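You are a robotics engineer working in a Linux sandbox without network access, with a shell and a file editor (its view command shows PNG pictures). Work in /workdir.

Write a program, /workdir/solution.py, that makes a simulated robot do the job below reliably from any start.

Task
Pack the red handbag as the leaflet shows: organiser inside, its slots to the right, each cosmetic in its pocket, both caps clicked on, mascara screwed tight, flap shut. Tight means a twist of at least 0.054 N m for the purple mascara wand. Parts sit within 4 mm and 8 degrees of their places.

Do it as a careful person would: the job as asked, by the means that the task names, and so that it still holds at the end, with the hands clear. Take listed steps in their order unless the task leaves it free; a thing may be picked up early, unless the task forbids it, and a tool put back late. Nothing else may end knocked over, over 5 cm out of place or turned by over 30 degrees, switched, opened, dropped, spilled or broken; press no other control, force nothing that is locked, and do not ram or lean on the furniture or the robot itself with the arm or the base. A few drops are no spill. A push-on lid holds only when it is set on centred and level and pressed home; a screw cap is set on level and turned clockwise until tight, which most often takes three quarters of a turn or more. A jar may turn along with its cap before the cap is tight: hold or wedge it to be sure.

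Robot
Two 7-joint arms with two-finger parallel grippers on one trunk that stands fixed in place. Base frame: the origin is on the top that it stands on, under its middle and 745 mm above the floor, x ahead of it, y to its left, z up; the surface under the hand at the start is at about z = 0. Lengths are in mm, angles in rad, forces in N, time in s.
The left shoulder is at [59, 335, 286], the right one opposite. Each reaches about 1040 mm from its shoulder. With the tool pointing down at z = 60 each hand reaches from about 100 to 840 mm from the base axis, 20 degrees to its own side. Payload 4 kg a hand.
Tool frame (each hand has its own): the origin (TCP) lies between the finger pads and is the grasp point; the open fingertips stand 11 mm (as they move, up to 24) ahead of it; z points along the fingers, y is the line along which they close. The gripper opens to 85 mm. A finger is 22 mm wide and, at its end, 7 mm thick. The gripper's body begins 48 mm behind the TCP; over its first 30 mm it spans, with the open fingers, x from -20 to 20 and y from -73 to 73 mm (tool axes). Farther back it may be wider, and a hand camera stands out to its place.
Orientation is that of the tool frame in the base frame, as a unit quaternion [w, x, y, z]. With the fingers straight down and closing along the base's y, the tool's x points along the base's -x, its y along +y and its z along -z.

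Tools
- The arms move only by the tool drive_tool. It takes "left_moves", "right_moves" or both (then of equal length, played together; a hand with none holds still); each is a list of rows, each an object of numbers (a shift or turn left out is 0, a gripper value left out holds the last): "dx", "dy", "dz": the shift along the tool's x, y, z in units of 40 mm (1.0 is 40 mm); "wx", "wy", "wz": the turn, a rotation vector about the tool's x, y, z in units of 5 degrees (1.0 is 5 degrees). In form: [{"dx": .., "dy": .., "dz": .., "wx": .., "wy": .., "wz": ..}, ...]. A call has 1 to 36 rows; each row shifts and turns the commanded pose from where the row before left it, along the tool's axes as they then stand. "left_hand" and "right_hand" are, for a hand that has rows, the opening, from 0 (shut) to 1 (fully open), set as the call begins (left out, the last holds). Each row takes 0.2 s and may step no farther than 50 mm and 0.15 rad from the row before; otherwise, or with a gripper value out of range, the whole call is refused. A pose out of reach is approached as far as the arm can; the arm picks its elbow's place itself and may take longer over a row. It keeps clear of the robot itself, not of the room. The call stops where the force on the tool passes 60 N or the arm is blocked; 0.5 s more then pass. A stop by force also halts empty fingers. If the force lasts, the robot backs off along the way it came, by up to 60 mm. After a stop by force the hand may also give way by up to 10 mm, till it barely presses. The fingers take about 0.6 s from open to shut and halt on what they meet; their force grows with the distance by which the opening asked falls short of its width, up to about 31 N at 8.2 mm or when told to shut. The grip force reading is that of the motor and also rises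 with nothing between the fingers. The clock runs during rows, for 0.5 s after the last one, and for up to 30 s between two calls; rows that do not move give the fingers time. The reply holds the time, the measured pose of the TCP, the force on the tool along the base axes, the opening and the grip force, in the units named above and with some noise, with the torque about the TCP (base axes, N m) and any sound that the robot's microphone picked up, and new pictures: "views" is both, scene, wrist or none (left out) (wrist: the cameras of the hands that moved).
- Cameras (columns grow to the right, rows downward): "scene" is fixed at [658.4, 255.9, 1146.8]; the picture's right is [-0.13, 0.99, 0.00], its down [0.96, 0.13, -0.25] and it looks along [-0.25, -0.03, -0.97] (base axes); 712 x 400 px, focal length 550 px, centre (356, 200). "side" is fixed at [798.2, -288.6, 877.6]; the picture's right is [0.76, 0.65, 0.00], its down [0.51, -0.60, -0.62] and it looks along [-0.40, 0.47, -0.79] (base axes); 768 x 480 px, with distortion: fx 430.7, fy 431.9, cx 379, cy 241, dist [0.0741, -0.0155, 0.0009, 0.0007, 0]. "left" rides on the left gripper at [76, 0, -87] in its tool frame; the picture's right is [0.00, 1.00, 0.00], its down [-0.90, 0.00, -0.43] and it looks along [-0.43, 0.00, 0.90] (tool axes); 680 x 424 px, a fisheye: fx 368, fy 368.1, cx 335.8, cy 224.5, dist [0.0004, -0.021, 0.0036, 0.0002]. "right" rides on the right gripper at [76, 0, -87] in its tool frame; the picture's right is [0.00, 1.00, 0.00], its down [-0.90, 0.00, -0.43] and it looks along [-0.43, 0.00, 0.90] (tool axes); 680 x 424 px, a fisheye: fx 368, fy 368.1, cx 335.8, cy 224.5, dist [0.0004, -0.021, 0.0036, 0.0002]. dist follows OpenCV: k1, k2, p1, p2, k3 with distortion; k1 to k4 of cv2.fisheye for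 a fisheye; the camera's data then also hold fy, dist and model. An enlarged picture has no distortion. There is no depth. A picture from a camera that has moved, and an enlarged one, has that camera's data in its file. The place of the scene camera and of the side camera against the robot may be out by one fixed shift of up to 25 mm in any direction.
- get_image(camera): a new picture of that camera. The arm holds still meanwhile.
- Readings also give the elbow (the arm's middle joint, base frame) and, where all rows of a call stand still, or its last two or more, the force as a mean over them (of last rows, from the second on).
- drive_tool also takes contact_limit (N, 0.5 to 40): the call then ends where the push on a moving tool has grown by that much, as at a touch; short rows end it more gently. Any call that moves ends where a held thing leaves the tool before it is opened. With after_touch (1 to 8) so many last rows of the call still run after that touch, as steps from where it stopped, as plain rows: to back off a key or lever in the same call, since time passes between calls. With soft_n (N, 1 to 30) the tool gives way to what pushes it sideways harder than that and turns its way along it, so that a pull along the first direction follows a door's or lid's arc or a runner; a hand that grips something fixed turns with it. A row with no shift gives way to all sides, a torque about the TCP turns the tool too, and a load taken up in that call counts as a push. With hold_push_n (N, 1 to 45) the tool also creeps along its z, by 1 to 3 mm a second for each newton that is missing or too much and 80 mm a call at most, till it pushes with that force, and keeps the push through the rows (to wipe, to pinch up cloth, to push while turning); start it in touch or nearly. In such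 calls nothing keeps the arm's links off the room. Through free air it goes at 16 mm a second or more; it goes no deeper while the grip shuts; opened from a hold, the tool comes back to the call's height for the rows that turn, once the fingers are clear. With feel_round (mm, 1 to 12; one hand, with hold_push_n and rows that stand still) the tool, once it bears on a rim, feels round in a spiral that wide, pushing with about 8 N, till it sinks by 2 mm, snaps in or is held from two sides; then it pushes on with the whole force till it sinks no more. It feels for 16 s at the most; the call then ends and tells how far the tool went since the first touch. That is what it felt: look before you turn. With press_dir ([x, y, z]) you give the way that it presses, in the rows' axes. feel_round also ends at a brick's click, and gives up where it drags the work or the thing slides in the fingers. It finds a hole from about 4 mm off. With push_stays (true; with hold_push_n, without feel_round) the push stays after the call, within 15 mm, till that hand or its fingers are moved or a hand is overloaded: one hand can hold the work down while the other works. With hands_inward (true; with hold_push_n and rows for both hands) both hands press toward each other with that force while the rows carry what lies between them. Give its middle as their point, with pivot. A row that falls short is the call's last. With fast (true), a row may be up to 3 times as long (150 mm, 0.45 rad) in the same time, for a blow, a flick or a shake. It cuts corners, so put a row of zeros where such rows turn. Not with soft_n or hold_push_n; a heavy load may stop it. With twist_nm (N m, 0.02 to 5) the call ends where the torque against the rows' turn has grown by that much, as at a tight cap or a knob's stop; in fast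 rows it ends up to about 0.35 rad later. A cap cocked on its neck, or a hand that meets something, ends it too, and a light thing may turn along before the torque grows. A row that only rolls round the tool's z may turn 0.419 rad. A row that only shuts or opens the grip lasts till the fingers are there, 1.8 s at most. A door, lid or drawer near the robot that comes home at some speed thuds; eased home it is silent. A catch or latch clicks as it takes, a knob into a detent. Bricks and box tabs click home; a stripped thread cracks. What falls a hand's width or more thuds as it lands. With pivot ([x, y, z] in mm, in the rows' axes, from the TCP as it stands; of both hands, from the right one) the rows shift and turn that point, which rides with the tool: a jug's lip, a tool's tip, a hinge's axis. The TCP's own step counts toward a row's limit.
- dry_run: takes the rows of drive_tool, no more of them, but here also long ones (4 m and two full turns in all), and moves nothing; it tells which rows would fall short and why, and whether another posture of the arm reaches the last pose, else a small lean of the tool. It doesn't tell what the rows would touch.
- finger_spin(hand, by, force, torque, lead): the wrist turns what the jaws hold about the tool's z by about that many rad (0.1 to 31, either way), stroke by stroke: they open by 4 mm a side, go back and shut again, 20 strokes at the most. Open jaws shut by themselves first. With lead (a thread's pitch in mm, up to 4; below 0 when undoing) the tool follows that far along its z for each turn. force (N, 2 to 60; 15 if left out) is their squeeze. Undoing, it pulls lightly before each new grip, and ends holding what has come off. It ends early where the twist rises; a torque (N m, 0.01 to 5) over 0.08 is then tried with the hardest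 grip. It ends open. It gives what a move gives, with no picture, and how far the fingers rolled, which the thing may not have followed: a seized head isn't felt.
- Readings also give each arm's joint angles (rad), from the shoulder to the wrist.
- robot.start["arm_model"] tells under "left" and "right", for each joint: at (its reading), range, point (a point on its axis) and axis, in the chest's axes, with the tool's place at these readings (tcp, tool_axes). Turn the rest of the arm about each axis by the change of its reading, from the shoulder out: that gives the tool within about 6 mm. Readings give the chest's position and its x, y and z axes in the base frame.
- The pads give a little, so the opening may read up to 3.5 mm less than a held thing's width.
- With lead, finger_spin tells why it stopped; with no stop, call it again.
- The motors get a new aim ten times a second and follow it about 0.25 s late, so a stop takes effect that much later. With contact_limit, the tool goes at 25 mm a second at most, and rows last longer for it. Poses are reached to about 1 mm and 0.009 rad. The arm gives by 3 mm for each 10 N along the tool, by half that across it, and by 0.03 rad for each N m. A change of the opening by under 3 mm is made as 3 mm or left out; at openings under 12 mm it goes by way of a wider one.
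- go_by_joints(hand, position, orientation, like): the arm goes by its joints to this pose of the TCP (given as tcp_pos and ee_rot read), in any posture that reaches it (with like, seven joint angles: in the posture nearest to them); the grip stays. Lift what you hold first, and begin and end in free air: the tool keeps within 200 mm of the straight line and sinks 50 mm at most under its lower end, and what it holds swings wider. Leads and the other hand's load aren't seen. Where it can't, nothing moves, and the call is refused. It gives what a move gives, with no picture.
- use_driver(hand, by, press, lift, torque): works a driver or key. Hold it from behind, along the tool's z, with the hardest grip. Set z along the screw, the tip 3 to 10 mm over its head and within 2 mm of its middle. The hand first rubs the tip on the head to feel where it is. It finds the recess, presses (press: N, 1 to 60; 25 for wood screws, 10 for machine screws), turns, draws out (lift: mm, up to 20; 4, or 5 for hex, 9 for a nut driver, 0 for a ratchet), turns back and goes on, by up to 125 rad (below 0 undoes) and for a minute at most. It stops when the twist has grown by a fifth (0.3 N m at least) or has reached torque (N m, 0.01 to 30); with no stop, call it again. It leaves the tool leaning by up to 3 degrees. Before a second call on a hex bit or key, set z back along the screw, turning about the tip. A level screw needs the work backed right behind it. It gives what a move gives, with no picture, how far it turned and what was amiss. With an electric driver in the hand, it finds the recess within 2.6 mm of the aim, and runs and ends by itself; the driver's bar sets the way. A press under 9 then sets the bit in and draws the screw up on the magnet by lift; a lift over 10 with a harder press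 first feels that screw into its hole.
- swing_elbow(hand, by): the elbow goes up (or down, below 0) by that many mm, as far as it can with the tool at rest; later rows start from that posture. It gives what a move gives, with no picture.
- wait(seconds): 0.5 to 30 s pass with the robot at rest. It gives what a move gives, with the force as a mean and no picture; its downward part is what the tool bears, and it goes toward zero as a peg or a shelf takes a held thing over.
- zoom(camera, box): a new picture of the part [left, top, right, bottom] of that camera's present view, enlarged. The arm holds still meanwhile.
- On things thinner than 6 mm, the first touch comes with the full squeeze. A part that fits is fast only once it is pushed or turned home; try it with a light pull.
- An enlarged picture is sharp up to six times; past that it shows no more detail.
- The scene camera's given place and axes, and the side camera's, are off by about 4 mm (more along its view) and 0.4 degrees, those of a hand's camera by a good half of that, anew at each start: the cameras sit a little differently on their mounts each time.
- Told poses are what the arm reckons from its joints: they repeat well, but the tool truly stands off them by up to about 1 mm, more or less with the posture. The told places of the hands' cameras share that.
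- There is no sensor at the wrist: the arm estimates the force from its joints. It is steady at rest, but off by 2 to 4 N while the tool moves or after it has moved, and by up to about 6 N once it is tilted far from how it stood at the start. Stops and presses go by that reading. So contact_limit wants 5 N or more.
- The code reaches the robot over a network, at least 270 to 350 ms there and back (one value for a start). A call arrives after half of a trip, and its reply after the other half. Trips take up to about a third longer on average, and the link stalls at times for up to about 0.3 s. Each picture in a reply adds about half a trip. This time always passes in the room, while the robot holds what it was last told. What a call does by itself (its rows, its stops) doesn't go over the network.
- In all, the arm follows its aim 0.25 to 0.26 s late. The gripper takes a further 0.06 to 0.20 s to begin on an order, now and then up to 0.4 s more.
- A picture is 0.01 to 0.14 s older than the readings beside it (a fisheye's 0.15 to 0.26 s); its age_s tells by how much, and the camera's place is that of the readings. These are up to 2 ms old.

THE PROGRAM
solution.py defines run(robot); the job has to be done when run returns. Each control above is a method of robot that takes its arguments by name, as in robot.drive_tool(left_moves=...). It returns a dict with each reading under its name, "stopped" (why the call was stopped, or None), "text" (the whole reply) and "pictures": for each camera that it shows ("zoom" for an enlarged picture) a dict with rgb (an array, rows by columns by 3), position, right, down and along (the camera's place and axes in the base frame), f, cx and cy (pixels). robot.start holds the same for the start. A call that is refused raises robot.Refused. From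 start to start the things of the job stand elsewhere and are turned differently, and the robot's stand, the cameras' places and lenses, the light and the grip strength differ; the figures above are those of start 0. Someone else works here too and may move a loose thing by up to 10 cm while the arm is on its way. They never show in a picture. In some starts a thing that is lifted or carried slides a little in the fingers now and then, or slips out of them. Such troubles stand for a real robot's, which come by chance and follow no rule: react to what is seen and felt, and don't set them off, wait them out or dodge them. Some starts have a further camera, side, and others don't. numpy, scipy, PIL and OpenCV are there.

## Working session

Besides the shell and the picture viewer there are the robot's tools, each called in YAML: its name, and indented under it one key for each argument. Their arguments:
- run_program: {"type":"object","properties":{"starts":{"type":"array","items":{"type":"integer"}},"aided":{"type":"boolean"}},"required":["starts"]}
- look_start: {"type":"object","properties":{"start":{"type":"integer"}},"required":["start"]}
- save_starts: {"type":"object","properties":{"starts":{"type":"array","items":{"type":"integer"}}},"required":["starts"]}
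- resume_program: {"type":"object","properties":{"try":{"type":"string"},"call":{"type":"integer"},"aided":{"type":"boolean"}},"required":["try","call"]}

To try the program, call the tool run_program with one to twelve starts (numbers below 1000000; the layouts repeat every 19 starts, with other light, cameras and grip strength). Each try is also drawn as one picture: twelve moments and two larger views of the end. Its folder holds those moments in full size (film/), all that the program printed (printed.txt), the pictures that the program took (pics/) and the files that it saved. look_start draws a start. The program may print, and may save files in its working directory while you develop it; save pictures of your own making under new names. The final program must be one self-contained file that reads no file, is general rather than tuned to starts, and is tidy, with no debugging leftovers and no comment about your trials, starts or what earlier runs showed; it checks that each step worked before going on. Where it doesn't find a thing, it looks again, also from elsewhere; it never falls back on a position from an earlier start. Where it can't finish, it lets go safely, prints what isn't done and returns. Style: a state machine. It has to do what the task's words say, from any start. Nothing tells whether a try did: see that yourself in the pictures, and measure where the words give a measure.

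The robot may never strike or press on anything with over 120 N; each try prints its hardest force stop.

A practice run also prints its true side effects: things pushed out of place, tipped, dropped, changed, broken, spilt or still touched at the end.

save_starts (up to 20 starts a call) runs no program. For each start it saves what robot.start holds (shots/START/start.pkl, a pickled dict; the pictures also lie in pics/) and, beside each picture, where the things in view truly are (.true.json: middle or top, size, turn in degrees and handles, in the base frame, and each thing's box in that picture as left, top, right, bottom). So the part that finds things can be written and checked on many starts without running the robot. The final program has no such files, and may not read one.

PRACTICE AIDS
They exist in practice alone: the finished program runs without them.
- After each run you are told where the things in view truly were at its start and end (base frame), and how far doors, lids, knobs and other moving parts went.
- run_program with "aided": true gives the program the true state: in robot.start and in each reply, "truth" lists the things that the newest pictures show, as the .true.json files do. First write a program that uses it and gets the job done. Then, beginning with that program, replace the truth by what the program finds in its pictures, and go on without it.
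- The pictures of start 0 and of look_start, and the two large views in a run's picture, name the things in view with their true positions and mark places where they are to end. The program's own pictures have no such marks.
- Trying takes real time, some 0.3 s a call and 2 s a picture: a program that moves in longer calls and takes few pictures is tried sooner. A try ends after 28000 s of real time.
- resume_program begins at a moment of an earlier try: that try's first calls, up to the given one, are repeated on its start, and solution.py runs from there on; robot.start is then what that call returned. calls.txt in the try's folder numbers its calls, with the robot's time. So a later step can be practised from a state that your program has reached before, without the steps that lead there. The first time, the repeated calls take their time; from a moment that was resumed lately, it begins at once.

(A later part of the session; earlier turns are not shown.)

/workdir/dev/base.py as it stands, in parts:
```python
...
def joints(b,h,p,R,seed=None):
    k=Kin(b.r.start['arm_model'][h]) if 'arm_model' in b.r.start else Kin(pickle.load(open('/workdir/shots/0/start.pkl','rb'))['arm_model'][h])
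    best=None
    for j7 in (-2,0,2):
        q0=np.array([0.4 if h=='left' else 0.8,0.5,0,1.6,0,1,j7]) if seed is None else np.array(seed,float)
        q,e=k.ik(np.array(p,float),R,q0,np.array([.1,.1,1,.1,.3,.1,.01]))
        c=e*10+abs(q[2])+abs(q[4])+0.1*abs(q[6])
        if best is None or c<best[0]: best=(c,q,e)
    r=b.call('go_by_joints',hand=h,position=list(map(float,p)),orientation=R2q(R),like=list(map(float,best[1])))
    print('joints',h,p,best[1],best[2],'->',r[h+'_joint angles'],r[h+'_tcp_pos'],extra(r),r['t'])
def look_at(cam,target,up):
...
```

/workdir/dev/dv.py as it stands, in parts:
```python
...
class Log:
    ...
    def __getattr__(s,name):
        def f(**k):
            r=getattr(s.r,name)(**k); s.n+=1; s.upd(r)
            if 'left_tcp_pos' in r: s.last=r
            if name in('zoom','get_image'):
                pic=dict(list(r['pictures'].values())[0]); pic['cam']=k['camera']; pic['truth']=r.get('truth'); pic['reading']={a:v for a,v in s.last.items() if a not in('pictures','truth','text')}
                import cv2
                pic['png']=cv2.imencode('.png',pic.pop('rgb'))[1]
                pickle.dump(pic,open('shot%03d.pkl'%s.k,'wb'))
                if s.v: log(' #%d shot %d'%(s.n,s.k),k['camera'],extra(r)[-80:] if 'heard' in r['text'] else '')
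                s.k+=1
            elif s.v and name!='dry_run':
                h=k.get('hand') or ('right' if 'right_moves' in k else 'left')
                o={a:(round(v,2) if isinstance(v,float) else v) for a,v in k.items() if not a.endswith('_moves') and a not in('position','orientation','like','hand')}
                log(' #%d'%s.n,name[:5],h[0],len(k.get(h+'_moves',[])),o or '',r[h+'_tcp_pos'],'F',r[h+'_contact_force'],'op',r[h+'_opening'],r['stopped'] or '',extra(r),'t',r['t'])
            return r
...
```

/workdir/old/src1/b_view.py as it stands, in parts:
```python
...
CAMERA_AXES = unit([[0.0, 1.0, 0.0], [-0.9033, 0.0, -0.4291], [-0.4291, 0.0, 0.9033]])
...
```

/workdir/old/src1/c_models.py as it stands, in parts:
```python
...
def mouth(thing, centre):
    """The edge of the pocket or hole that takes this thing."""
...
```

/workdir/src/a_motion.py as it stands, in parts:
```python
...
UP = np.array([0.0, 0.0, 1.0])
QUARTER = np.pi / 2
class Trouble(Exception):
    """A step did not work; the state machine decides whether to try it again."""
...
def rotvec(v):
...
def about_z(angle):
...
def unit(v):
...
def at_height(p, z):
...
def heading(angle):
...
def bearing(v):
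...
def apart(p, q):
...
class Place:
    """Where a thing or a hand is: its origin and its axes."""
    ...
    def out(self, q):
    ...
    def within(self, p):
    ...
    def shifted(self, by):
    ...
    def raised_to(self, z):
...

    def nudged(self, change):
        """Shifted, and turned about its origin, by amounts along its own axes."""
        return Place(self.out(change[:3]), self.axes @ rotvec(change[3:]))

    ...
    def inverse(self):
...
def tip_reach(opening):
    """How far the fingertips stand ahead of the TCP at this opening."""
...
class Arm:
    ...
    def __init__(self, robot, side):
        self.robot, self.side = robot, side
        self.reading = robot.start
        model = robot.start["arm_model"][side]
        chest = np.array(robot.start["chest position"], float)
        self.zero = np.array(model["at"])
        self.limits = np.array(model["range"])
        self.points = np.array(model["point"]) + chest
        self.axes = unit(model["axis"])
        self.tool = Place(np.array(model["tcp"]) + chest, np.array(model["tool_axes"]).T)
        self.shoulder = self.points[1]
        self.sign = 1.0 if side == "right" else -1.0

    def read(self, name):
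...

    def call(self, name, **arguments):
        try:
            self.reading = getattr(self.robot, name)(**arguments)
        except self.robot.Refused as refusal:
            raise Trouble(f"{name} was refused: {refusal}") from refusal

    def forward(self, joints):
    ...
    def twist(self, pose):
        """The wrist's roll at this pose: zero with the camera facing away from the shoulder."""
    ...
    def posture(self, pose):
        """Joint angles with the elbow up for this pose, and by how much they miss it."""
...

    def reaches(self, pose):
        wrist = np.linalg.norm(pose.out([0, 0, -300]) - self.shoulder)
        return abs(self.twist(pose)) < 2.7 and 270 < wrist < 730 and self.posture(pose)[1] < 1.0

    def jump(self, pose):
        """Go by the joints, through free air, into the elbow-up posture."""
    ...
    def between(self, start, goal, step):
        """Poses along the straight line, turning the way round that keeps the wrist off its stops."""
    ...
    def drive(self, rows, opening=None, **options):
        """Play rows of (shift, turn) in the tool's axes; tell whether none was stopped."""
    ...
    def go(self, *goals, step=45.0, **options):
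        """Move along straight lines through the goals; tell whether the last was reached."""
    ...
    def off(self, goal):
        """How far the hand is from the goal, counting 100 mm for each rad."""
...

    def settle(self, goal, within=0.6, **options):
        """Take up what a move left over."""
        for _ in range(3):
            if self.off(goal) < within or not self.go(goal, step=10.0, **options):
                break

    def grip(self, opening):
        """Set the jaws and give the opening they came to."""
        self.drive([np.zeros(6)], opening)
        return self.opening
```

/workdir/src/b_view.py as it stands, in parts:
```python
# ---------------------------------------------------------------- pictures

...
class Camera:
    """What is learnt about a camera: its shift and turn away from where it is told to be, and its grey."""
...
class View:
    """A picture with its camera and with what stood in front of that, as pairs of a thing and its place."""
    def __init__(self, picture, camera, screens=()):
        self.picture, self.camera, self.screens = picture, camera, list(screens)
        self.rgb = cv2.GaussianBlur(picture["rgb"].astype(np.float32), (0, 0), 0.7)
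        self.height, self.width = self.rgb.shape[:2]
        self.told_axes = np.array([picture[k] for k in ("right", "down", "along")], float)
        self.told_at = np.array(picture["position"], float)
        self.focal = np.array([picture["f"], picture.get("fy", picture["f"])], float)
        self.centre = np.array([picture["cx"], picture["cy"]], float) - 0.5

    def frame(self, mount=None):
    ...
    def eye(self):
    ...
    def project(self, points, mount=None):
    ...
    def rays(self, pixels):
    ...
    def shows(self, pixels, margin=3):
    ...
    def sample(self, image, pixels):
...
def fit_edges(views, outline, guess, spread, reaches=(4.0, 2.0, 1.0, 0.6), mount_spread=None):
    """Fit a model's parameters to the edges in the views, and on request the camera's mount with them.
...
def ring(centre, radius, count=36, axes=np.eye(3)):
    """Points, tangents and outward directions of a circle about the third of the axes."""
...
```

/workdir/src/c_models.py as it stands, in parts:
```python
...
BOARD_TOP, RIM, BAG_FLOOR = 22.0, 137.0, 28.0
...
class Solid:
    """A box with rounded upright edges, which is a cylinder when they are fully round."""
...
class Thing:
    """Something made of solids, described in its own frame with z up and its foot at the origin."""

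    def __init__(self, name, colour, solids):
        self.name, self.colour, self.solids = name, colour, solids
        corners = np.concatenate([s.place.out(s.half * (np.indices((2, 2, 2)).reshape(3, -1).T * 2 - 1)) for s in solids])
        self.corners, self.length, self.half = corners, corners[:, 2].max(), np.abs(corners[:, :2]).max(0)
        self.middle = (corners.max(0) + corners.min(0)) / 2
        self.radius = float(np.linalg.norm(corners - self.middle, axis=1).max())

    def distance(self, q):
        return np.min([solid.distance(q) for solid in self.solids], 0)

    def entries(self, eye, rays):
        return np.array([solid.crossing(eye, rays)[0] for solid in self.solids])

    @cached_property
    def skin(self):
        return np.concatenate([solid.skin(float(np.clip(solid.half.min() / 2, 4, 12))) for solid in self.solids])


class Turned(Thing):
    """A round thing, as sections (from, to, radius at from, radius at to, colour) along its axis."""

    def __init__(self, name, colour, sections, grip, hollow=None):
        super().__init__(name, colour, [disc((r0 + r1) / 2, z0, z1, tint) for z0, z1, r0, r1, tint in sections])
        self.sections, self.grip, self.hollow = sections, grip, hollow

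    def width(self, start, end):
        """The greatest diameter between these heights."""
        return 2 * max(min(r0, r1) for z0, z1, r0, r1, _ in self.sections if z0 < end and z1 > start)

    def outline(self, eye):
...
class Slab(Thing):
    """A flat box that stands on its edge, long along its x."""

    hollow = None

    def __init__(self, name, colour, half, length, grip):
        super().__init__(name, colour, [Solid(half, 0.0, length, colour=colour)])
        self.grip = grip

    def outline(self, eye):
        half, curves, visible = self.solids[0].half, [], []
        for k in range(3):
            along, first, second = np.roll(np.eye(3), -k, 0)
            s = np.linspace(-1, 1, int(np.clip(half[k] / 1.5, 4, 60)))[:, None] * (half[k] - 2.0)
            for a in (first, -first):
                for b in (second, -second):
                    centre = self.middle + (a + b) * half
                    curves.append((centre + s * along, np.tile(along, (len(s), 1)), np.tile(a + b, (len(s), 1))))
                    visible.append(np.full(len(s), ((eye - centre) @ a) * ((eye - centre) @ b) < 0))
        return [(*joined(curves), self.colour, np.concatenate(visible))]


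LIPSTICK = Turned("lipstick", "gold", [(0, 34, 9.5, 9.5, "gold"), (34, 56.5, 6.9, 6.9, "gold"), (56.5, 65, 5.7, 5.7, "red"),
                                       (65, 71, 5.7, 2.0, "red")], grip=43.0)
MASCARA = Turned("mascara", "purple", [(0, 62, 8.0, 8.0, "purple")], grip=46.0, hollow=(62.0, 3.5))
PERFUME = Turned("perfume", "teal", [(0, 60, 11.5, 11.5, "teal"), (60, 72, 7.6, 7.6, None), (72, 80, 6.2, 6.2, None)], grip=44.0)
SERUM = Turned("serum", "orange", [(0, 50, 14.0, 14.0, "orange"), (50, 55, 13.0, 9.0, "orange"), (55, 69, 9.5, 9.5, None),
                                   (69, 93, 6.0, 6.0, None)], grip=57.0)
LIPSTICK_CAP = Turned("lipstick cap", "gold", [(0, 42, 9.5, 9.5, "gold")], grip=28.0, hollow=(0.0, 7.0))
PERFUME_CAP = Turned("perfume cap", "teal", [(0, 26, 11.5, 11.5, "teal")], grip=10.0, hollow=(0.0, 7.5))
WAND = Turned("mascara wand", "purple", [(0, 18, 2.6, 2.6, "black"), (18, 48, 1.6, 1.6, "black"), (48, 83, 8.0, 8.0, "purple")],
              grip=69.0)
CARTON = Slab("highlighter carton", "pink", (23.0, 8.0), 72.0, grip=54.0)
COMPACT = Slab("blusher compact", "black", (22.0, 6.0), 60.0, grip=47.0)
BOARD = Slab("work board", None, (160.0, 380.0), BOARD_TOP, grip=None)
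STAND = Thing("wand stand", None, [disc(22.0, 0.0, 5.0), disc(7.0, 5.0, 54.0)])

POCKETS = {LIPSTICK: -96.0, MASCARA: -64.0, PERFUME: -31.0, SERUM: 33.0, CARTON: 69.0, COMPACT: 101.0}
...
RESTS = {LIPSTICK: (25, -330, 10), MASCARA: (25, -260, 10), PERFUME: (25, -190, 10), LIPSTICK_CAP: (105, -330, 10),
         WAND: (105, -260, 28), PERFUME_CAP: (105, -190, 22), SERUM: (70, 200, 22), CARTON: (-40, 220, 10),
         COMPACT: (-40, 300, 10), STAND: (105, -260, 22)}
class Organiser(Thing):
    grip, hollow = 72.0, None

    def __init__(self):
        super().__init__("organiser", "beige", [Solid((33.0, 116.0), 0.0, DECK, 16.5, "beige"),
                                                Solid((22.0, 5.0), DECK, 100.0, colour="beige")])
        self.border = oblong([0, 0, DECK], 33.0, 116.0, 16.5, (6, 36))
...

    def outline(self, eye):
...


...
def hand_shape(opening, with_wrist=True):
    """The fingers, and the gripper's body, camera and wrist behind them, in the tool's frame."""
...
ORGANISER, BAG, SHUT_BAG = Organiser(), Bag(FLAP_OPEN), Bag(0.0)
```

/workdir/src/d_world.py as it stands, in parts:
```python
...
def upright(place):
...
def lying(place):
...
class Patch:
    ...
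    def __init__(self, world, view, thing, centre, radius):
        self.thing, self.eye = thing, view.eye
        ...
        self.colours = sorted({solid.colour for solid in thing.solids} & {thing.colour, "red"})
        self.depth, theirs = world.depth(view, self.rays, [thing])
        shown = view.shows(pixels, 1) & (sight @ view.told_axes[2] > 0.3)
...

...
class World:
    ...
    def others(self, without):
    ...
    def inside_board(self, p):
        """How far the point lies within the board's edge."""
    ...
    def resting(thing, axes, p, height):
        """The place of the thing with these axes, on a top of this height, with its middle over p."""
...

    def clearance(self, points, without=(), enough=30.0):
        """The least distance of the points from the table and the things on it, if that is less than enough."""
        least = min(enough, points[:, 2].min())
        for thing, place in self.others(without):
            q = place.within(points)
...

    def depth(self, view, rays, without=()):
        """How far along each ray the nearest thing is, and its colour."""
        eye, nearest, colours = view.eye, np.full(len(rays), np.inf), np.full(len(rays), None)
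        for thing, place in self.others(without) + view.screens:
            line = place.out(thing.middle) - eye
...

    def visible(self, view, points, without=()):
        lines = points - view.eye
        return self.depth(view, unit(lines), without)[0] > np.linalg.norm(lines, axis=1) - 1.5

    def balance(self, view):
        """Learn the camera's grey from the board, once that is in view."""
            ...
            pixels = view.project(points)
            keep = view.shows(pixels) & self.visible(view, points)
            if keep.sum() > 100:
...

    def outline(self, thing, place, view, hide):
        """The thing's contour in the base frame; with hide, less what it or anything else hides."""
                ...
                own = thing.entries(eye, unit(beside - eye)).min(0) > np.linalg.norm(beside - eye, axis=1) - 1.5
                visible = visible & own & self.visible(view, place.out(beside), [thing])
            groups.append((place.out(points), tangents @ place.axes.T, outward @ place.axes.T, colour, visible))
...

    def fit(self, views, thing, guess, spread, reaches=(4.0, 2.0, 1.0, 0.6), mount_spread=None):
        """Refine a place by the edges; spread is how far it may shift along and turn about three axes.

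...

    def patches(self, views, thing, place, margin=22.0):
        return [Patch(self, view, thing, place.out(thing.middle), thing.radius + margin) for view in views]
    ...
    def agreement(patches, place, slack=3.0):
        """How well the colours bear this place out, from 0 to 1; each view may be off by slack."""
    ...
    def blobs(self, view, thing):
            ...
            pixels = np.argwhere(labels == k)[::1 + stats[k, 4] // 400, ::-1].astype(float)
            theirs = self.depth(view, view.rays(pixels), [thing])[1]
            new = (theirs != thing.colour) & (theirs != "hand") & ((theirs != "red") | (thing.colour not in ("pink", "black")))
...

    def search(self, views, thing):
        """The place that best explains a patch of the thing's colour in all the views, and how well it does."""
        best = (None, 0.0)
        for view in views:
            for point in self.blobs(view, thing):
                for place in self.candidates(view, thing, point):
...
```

```bash
cd /workdir && python3 - <<'E'
p='src/a_motion.py'; s=open(p).read()
s=s.replace('''    def call(self, name, **arguments):
        try:
            self.reading = getattr(self.robot, name)(**arguments)
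        except self.robot.Refused as refusal:
            raise Trouble(f"{name} was refused: {refusal}") from refusal
''','''    def ask(self, name, **arguments):
        try:
            return getattr(self.robot, name)(**arguments)
        except self.robot.Refused as refusal:
            raise Trouble(f"{name} was refused: {refusal}") from refusal

    def call(self, name, **arguments):
        self.reading = self.ask(name, **arguments)
''')
s=s.replace('''    def reaches(self, pose):
        wrist = np.linalg.norm(pose.out([0, 0, -300]) - self.shoulder)
        return abs(self.twist(pose)) < 2.7 and 270 < wrist < 730 and self.posture(pose)[1] < 1.0
''','''    def may_reach(self, pose):
        return abs(self.twist(pose)) < 2.7 and 270 < np.linalg.norm(pose.out([0, 0, -300]) - self.shoulder) < 730

    def reaches(self, *poses):
        return all(map(self.may_reach, poses)) and all(self.posture(pose)[1] < 1.0 for pose in poses)
''')
a=s.index('    def settle('); b=s.index('    def grip(')
s=s[:a]+s[b:]
s=s.replace('''    def nudged(self, change):''','''    def backed(self, by):
        return Place(self.origin - by * self.axis, self.axes)

    def nudged(self, change):''')
open(p,'w').write(s)

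p='src/d_world.py'; s=open(p).read()
s=s.replace('world.depth(view, self.rays, [thing])','world.depth(self.eye, self.rays, [thing], view.screens)')
s=s.replace('''    def depth(self, view, rays, without=()):''','''    def depth(self, eye, rays, without=(), screens=()):''')
s=s.replace('''        eye, nearest, colours = view.eye, np.full(len(rays), np.inf), np.full(len(rays), None)
        for thing, place in self.others(without) + view.screens:''','''        nearest, colours = np.full(len(rays), np.inf), np.full(len(rays), None)
        for thing, place in [*self.others(without), *screens]:''')
s=s.replace('''    def visible(self, view, points, without=()):
        lines = points - view.eye
        return self.depth(view, unit(lines), without)[0] > np.linalg.norm(lines, axis=1) - 1.5
''','''    def visible(self, eye, points, without=(), screens=()):
        return self.depth(eye, unit(points - eye), without, screens)[0] > np.linalg.norm(points - eye, axis=1) - 1.5
''')
s=s.replace('self.visible(view, points)','self.visible(view.eye, points, (), view.screens)')
s=s.replace('self.visible(view, place.out(beside), [thing])','self.visible(view.eye, place.out(beside), [thing], view.screens)')
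s=s.replace('self.depth(view, view.rays(pixels), [thing])','self.depth(view.eye, view.rays(pixels), [thing], view.screens)')
a=s.index('    def fit(self'); b=s.index('    def patches(')
s=s[:a]+'''    def fit(self, views, thing, guess, frame, spread, reaches=(4.0, 2.0, 1.0, 0.6), mount_spread=None):
        """Refine a place by the edges; spread is how far it may shift along and turn about the frame's axes.

        Gives the place and the share of its outline that was found.
        """
        free, inner = np.flatnonzero(spread), frame.inverse() @ guess

        def moved(values):
            change = np.zeros(6)
            change[free] = values
            return frame.nudged(change) @ inner

        values, share = fit_edges(views, lambda v, view, hide: self.outline(thing, moved(v), view, hide),
                                  np.zeros(len(free)), np.array(spread, float)[free], reaches, mount_spread)
        return moved(values), share

    def refit(self, views, thing, guess, reaches=(4.0, 2.0, 1.0, 0.6), mount_spread=None):
        """The same for a thing that rests on a level top."""
        turn = 0.0 if isinstance(thing, Turned) and not lying(guess) else reaches[0] / thing.radius
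        spread = [reaches[0], reaches[0], 0, 0, 0, turn]
        return self.fit(views, thing, guess, Place(guess.out(thing.middle)), spread, reaches, mount_spread)

    def hollowness(self, view, thing, place):
        """By what share the middle of the end that faces the camera is darker than its rim, and which end that is."""
        end = thing.length * (place.within(view.eye)[2] > thing.middle[2])
        bore, outer = thing.hollow[1], thing.half[0]
        rim, middle = (np.concatenate([ring([0, 0, end], radius, 24)[0] for radius in radii])
                       for radii in ([(bore + outer) / 2], [0.25 * bore, 0.5 * bore, 0.7 * bore]))
        levels = []
        for points in (place.out(rim), place.out(middle)):
            pixels = view.project(points)
            keep = view.shows(pixels) & self.visible(view.eye, points, [thing], view.screens)
            if keep.mean() < 0.4:
                return None, end
            levels.append(np.median(view.sample(view.rgb, pixels[keep, None]).sum(-1)))
        return 1.0 - levels[1] / levels[0], end

    def oriented(self, views, thing, place):
        """The place of a tube that is open at one end, turned end for end if its opening is seen at the other."""
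        vote = 0.0
        for view in views if thing.hollow else ():
            darker, end = self.hollowness(view, thing, self.refit([view], thing, place)[0])
            if darker is not None:
                vote += (darker - 0.15) * (1 if end == thing.hollow[0] else -1)
        return place @ Place(2 * thing.middle, rotvec([0, np.pi, 0])) if vote < 0 else place

'''+s[b:]
s=s.replace('''    def search(self, views, thing):
        """The place that best explains a patch of the thing's colour in all the views, and how well it does."""
        best = (None, 0.0)
        for view in views:
''','''    def search(self, views, thing, newest=2):
        """The place that best explains, in all the views, a patch of its colour in the newest, and how well it does."""
        best = (None, 0.0)
        for view in views[-newest:]:
''')
open(p,'w').write(s)

p='src/c_models.py'; s=open(p).read()
s=s.replace('''    """Something made of solids, described in its own frame with z up and its foot at the origin."""

''','''    """Something made of solids, described in its own frame with z up and its foot at the origin.

    One that can be packed has holds: where the fingertips go, the hand's turn against it and the width between the pads.
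    The first is the one for packing. A tube has a hollow: the height and radius of its mouth.
    """

    holds, hollow = (), None

''')
s=s.replace('''    def __init__(self, name, colour, sections, grip, hollow=None):''','''    def __init__(self, name, colour, sections, grip, turn, hollow=None):''')
s=s.replace('''        self.sections, self.grip, self.hollow = sections, grip, hollow

    def width(self, start, end):
        """The greatest diameter between these heights."""
        return 2 * max(min(r0, r1) for z0, z1, r0, r1, _ in self.sections if z0 < end and z1 > start)
''','''        self.sections, self.hollow = sections, hollow
        self.holds = [(grip * UP, turn, 2 * max(min(r0, r1) for _, z1, r0, r1, _ in sections if z1 > grip))]
''')
s=s.replace('''    hollow = None

    def __init__(self, name, colour, half, length, grip):
        super().__init__(name, colour, [Solid(half, 0.0, length, colour=colour)])
        self.grip = grip
''','''    def __init__(self, name, colour, half, length, holds=()):
        super().__init__(name, colour, [Solid(half, 0.0, length, colour=colour)])
        self.holds = holds
''')
a=s.index('LIPSTICK = Turned('); b=s.index('STAND = Thing(')
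s=s[:a]+'''LIPSTICK = Turned("lipstick", "gold", [(0, 34, 9.5, 9.5, "gold"), (34, 56.5, 6.9, 6.9, "gold"), (56.5, 65, 5.7, 5.7, "red"),
                                       (65, 71, 5.7, 2.0, "red")], 43.0, QUARTER)
MASCARA = Turned("mascara", "purple", [(0, 62, 8.0, 8.0, "purple")], 46.0, QUARTER, hollow=(62.0, 3.5))
PERFUME = Turned("perfume", "teal", [(0, 60, 11.5, 11.5, "teal"), (60, 72, 7.6, 7.6, None), (72, 80, 6.2, 6.2, None)],
                 44.0, -QUARTER)
SERUM = Turned("serum", "orange", [(0, 50, 14.0, 14.0, "orange"), (50, 55, 13.0, 9.0, "orange"), (55, 69, 9.5, 9.5, None),
                                   (69, 93, 6.0, 6.0, None)], 57.0, QUARTER)
LIPSTICK_CAP = Turned("lipstick cap", "gold", [(0, 42, 9.5, 9.5, "gold")], 28.0, QUARTER, hollow=(0.0, 7.0))
PERFUME_CAP = Turned("perfume cap", "teal", [(0, 26, 11.5, 11.5, "teal")], 10.0, -QUARTER, hollow=(0.0, 7.5))
WAND = Turned("mascara wand", "purple", [(0, 18, 2.6, 2.6, "black"), (18, 48, 1.6, 1.6, "black"), (48, 83, 8.0, 8.0, "purple")],
              69.0, -QUARTER)
CARTON = Slab("highlighter carton", "pink", (23.0, 8.0), 72.0, [((0, 0, 54), 0.0, 16.0), ((0, 0, 54), QUARTER, 46.0)])
COMPACT = Slab("blusher compact", "black", (22.0, 6.0), 60.0, [((0, -5, 47), -QUARTER, 44.0), ((0, 0, 42), 0.0, 12.0)])
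BOARD = Slab("work board", None, (160.0, 380.0), BOARD_TOP)
'''+s[b:]
s=s.replace('''    grip, hollow = 72.0, None

''','''    holds = [((0, 0, 72), 0.0, 10.0), ((0, 0, 76), QUARTER, 44.0)] + [((0, y, 12), QUARTER, 66.0) for y in (-45, 45, -85, 85)]

''')
open(p,'w').write(s)
E
cat > src/e_hands.py <<'E'
# ---------------------------------------------------------------- hands

PARKS = {"left": Place.hand([420, 560, 400], 0.5), "right": Place.hand([300, -420, 380], -0.3)}
CRUISE, WIDE, TOUCH = 150.0, 85.0, 6.0


class Hand(Arm):
    """An arm with its camera and its load, which keeps clear of what is known to be on the table."""

    def __init__(self, robot, side, world):
        super().__init__(robot, side)
        picture = robot.start["pictures"][side]
        self.world, self.camera = world, Camera(picture)
        self.lens = self.pose.inverse() @ Place(picture["position"], np.transpose([picture[k] for k in CAMERA_AXES]))
        self.thing, self.hold, self.width, self.parked = None, None, 0.0, False

    def call(self, name, **arguments):
        super().call(name, **arguments)
        if self.thing:
            self.world.places[self.thing] = self.pose @ self.hold
            if self.opening < self.width - 3.0:
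                thing, self.thing = self.thing, None
                raise Trouble(f"the {thing.name} slipped out of the fingers")

    def view(self, picture):
        return View(picture, self.camera, [(hand_shape(round(self.opening), False), self.pose)])

    def look(self):
        view = self.view(self.ask("get_image", camera=self.side)["pictures"][self.side])
        self.world.balance(view)
        return view

    def zoom(self, *groups, margin=14):
        """An enlarged picture of these groups of points."""
        lens = self.pose @ self.lens
        whole = View({**self.camera.picture, "position": lens.origin, **dict(zip(CAMERA_AXES, lens.axes.T))}, self.camera)
        pixels = whole.project(np.concatenate(groups))
        low, high = np.maximum(pixels.min(0) - margin, 0), np.minimum(pixels.max(0) + margin, [whole.width, whole.height])
        if (high - low).min() < 2 * margin:
            return self.look()
        return self.view(self.ask("zoom", camera=self.side, box=[*low.tolist(), *high.tolist()])["pictures"]["zoom"])

    def bulk(self, opening):
        """Points on the hand and its load, in the tool's frame."""
        points = hand_shape(round(opening)).skin
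        return np.concatenate([points, self.hold.out(self.thing.skin)]) if self.thing else points

    def room(self, points, *poses):
        return self.world.room(points, poses, [self.thing])

    def cleared(self, pose, opening):
        """The pose, raised until the hand is well clear of everything."""
        while self.room(self.bulk(opening), pose) < 12.0 and pose.origin[2] < 450:
            pose = pose.shifted(15.0 * UP)
        return pose

    def vantage(self, eye, point, psi):
        """A pose, turned to about psi, that has the camera at eye and the point in the clear part of its picture."""
        for turn in sorted(np.radians(np.arange(-180, 180, 15)), key=abs):
            for lean in (0.3, 0.0, 0.55):
                pose = Place.hand(eye, psi + turn, lean).nudged(np.r_[-self.lens.origin, 0, 0, 0])
                x, y, z = (pose @ self.lens).within(point)
                if abs(x) < 0.7 * z and -0.42 * z < y < 0.15 * z and self.may_reach(pose):
                    if self.room(self.bulk(WIDE), pose, pose.shifted(40 * UP)) > 20.0 and self.reaches(pose):
                        return pose
        return None

    def move(self, *goals, **options):
        if not self.go(*goals, **options):
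            raise Trouble(f"the {self.side} hand was held up on its way")

    def travel(self, goal, opening=None):
        """Go up, across at the least height that is clear, and down to the goal."""
        points, start = self.bulk(max(self.opening, opening or 0.0)), self.pose
        for floor in np.arange(CRUISE, 400.0, 25.0):
            first, second = (end.shifted(max(0.0, floor - end.out(points)[:, 2].min()) * UP) for end in (start, goal))
            if self.room(points, first, *self.between(first, second, 30.0)) > 12.0:
                break
        if self.off(first) > 3.0:
            self.go(first)
        if self.parked or not self.go(second, opening=opening):
            if self.reading["stopped"] and not self.parked:
                raise Trouble(f"the {self.side} hand was stopped on its way")
            self.parked = False
            self.jump(second.raised_to(max(second.origin[2] + 50.0, 380.0)))
            self.move(second, opening=opening)
        if self.off(goal) > 3.0:
            self.move(goal)

    def park(self):
        if not self.parked:
            if self.pose.origin[2] < 370:
                self.go(self.pose.raised_to(380.0))
            self.jump(PARKS[self.side])
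            self.parked = True

    def feel(self, goal, step=4.0):
        """Move to the goal, but stop at a touch; tell how far short of it the hand ended."""
        self.go(goal, step=step, contact_limit=TOUCH)
        return float(np.linalg.norm(self.pose.origin - goal.origin))

    def take(self, thing, width):
        """Shut the jaws on the thing."""
        if not width - 4.5 < self.grip(0.0) < width + 2.5:
            self.grip(width + 10.0)
            raise Trouble(f"the {thing.name} is not between the fingers")
        self.thing, self.width = thing, self.opening
        self.hold = self.pose.inverse() @ self.world.places[thing]

    def release(self, spare):
        self.thing = None
        self.grip(self.width + spare)

    def check_hold(self, view):
        """Find where the load now sits between the pads, in case it has slid or tilted."""
        thing, pads = self.thing, self.pose.backed(7.0 - tip_reach(self.width))
        spread, best = [3.0, 1.5, 3.0, 0.015, 0.08, 0.02], (0.3, self.hold)
        patches = self.world.patches([view], thing, self.pose @ self.hold)
        for slide, tilt in ((0, 0), (6, 0), (12, 0), (3, -0.14), (3, 0.14), (3, -0.3), (3, 0.3)):
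            guess = pads.nudged([0, 0, slide, 0, tilt, 0]) @ pads.inverse() @ self.pose @ self.hold
            place, share = self.world.fit([view], thing, guess, pads, spread)
            score = (share + self.world.agreement(patches, place, 0.0)) / 2 - 0.03 * (slide > 0)
            best = max(best, (score, self.pose.inverse() @ place), key=lambda entry: entry[0])
        self.hold = best[1]
        self.world.places[thing] = self.pose @ self.hold

    def roll(self, angle, **options):
        rows = int(np.ceil(abs(angle) / 0.33))
        return self.drive([[0, 0, 0, 0, 0, angle / rows]] * rows + [np.zeros(6)], **options)

    def rewind(self):
        """Roll anticlockwise to near the wrist's stop; gives the stroke that is then free."""
        self.roll(self.sign * self.read("joint angles")[6] * 1.0 - 2.3)
        return 4.6

    def bear(self, force):
        """Push along the fingers with this force."""
        self.drive([np.zeros(6)] * 6, hold_push_n=force)

    def ease(self):
        """Take the push off."""
        self.drive([[0, 0, -0.32 * max(self.lift, 0.0) - 1.0, 0, 0, 0], np.zeros(6), np.zeros(6)])


# ---------------------------------------------------------------- grasps

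class Grasp:
    """A way to hold a thing: the hand's pose, the width between the pads and how awkward it is."""

    def __init__(self, pose, width, cost, direct=False):
        self.pose, self.width, self.cost, self.direct = pose, width, cost, direct
        self.hand = self.opening = self.way_out = self.landing = None


def standing_grasps(thing, place, psi):
    """From above or at a lean; psi is the turn that the hand will have when it packs the thing."""
    round_ = isinstance(thing, Turned)
    for number, (point, turn, width) in enumerate(thing.holds):
        tips = place.out(thing.middle) + about_z(place.yaw) @ (np.array(point, float) - thing.middle)
        for extra in np.radians(np.arange(-180, 180, 15)) if round_ else (0.0, np.pi):
            for lean in np.radians([0, -9, 9, -18, 18, -30, 30, -45, 45]):
                pose = Place.hand(tips, (psi if round_ else place.yaw + turn) + extra, lean).backed(tip_reach(width))
                direct = upright(place) and number == 0 and lean == 0 and (round_ or extra == 0)
                yield Grasp(pose, width, 0.1 * abs(extra) + (0.0 if direct else 2.0 + 0.3 * number + abs(lean)), direct)


def lying_grasps(thing, place):
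    """Across its body, leaning toward its head so that it can be stood up; or, for a plain tube, by its ends."""
    body = max(thing.solids, key=lambda solid: solid.half.prod())
    floor, axis = place.out(thing.corners)[:, 2].min(), bearing(place.axis)
    round_ = isinstance(thing, Turned)
    if round_:
        floor = place.out(thing.middle)[2] - thing.half[0]
    width = 2 * body.half[0 if round_ or abs(place.axes[2, 0]) < 0.5 else 1]
    tips = place.out(max(11.0, body.place.origin[2] - 5.0) * UP)
    for side, sign in ((0.0, -1.0), (np.pi, 1.0)):
        for lean in np.radians([45, 36, 54, 28, 15, 0]):
            for tilt in np.radians([0, -10, 10, -20, 20] if round_ else [0]):
                pose = Place(tips, rotvec(tilt * place.axis) @ Place.hand(tips, axis + side, sign * lean).axes)
                pose = pose.backed(tip_reach(width))
                low = min(pose.out(hand_shape(round(w), False).skin)[:, 2].min() for w in (width, width + 8))
                deeper = min(4.0, (low - floor - 2.0) / -pose.axis[2])
                if deeper > -1.5:
                    yield Grasp(pose.backed(-deeper), width, 2.0 + abs(lean - np.pi / 4) + 2 * abs(tilt))
    if round_ and len(thing.sections) == 1:
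        for side in (-QUARTER, QUARTER):
            for aside in (0.0, -3.5, 3.5, -7.0, 7.0):
                tips = at_height(place.out(thing.middle), floor + 3.0) + aside * heading(axis + side)
                yield Grasp(Place.hand(tips, axis + side).backed(tip_reach(thing.length)), thing.length, 2.5 + 0.05 * abs(aside))


class Planner:
    """Chooses how a thing is taken up and, where it can't be packed from that grasp, where it is set down first."""

    HOVER = 70.0

    def __init__(self, world, hands):
        self.world, self.hands = world, hands

    def plan(self, thing, place, limit=np.inf):
        """The least awkward grasp that works, or None."""
        psi = self.world.places[BAG].yaw + thing.holds[0][1]
        grasps = lying_grasps(thing, place) if lying(place) else standing_grasps(thing, place, psi)
        options = [(grasp, hand) for grasp in grasps for hand in self.hands]
        costs = [grasp.cost + (hand is not self.hands[0]) * (1.0 + 2.0 * grasp.direct) for grasp, hand in options]
        best = None
        for number in np.argsort(costs):
            if costs[number] >= limit:
                break
            grasp, hand = options[number]
            grasp = Grasp(grasp.pose, grasp.width, costs[number], grasp.direct and hand is self.hands[0])
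            if self.work_out(grasp, hand, thing, place, limit):
                best, limit = grasp, grasp.cost
        return best

    def work_out(self, grasp, hand, thing, place, limit):
        """Fill in the grasp's details and tell whether it can be done at less than this cost."""
        pose, hover = grasp.pose, grasp.pose.backed(self.HOVER)
        if not hand.may_reach(pose):
            return False
        way_in = [pose.backed(back) for back in (8.0, 35.0)] + [hover.shifted(up * UP) for up in (0, 45, 90, 140)]
        rooms = {}
        for spare in (14.0, 8.0):
            opening = min(WIDE, grasp.width + spare)
            skin = hand_shape(round(opening)).skin
            if self.world.room(skin, [pose], [thing]) > 1.0:
                rooms[opening] = min(self.world.room(skin, way_in, [thing], 8.0), spare / 2 + 1.0)
        if not rooms:
            return False
        grasp.hand, grasp.opening = hand, max(rooms, key=rooms.get)
        grasp.cost += 0.03 * (8.0 - rooms[grasp.opening]) ** 2 + 0.5 * max(0.0, abs(hand.twist(pose)) - 2.0)
        if rooms[grasp.opening] < 1.5 or grasp.cost >= limit:
            return False
        hold = pose.inverse() @ place
        grasp.way_out = self.way_out(thing, grasp, hold)
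        if grasp.way_out is None or not hand.reaches(pose, hover, grasp.way_out[-1]):
            return False
        grasp.cost += 0.5 * (len(grasp.way_out) > 1)
        if not grasp.direct:
            grasp.landing = self.landing(hand, thing, hold, grasp.width, [np.eye(3)])
            if grasp.landing is None and not upright(place) and grasp.cost + 2.5 < limit:
                grasp.cost += 2.5
                turns = [0.0] if lying(place) else [-QUARTER, QUARTER]
                tilts = [rotvec(turn * pose.axes[:, 1]) @ place.axes for turn in turns]
                grasp.landing = self.landing(hand, thing, hold, grasp.width, tilts)
        return (grasp.direct or grasp.landing is not None) and grasp.cost < limit

    def way_out(self, thing, grasp, hold):
        """Poses that lead straight up with the load, or first sideways from under what overhangs it."""
        hand, load = hand_shape(round(grasp.width)).skin, hold.out(thing.skin)
        rise = CRUISE - grasp.pose.out(np.concatenate([hand, load]))[:, 2].min()
        slides = [length * heading(a * np.pi / 4) for length in (50.0, 110.0) for a in range(8)]
        for slide in [None] + slides:
            low = [] if slide is None else [grasp.pose.shifted(5.0 * UP + share * slide) for share in (0.0, 0.3, 0.65, 1.0)]
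            high = [([grasp.pose] + low)[-1].shifted(up * UP) for up in np.linspace(15.0, rise, 7)]
            if (self.world.room(hand, low + high, [thing], 2.0) > 1.5 and self.world.room(load, low[1:], [thing], 2.0) > 0.5
                    and self.world.room(load, high, [thing, BOARD, STAND], 2.0) > 1.5):
                return low[:1] + low[-1:] + high[-1:]
        return None

    def spots(self, thing):
        """A few points on the board with much room round them."""
        board = self.world.places[BOARD]
        holes, found = board.out(list(RESTS.values())), []
        points = board.out(np.mgrid[-120:121:20, -340:341:20, BOARD_TOP:BOARD_TOP + 1].reshape(3, -1).T)
        rooms = [min(self.world.clearance(p + np.outer([10, 60, 120, 190], UP), [thing, BOARD], 90.0, False),
                     self.world.inside_board(p) + 20.0, np.linalg.norm((holes - p)[:, :2], axis=1).min() + 10.0)
                 - 0.02 * apart(p, self.world.places[thing].origin) for p in points]
        for number in np.argsort(rooms)[::-1]:
            if len(found) < 4 and rooms[number] > 30.0 and all(apart(points[number], p) > 70.0 for p in found):
                found.append(points[number])
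        return found

    def landing(self, hand, thing, hold, width, tilts):
        """A place on the board, with one of these tilts, where the hand can leave the thing nearer to being packed."""
        skin, yaw = hand_shape(round(min(WIDE, width + 14.0))).skin, self.world.places[BAG].yaw
        if hold.axis[2] > 0.0 and any(tilt[2, 2] > 0.9 for tilt in tilts):
            return None
        for spot in self.spots(thing):
            places = [self.world.resting(thing, about_z(yaw + turn) @ tilt, spot, BOARD_TOP)
                      for tilt in tilts for turn in np.radians(np.arange(0, 360, 20))]
            for place in sorted(places, key=lambda p: abs(hand.twist(p @ hold.inverse()))):
                pose = place @ hold.inverse()
                around = [pose.shifted(up * UP) for up in (12, 50, 100, 150)] + [pose.backed(back) for back in (30, 60)]
                if (hand.may_reach(pose) and self.world.room(skin, [pose], [thing]) > 1.0
                        and self.world.room(skin, around, [thing], 10.0) > 9.0
                        and self.world.room(thing.skin, [place.shifted(up * UP) for up in (15, 60, 110)], [thing], 12.0) > 10.0
                        and hand.reaches(pose, around[3], around[-1]) and self.plan(thing, place, 1.0 if upright(place) else 4.0)):
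                    return place
        return None
E
python3 - <<'E'
p='/workdir/src/d_world.py'; s=open(p).read()
s=s.replace('''    def clearance(self, points, without=(), enough=30.0):
        """The least distance of the points from the table and the things on it, if that is less than enough."""
        least = min(enough, points[:, 2].min())
''','''    def clearance(self, points, without=(), enough=30.0):
        """The least distance of the points from the things, if that is less than enough."""
        least = enough
''')
s=s.replace('''    def depth(self, eye''','''    def room(self, points, poses, without=(), enough=30.0):
        """The same, with the table counted in, for points that ride through these poses."""
        for pose in poses:
            moved = pose.out(points)
            enough = self.clearance(moved, without, min(enough, moved[:, 2].min()))
            if enough < 0.0:
                break
        return enough

    def depth(self, eye''',1)
open(p,'w').write(s)
p='/workdir/src/e_hands.py'; s=open(p).read()
s=s.replace("[thing, BOARD], 90.0, False)","[thing, BOARD], 90.0)")
open(p,'w').write(s)
p='/workdir/src/b_view.py'; s=open(p).read()
s=s.replace('MIXED = ','CAMERA_AXES = ("right", "down", "along")\nMIXED = ',1).replace('for k in ("right", "down", "along")], float)','for k in CAMERA_AXES], float)')
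open(p,'w').write(s)
E
```

```text
(no output)
```

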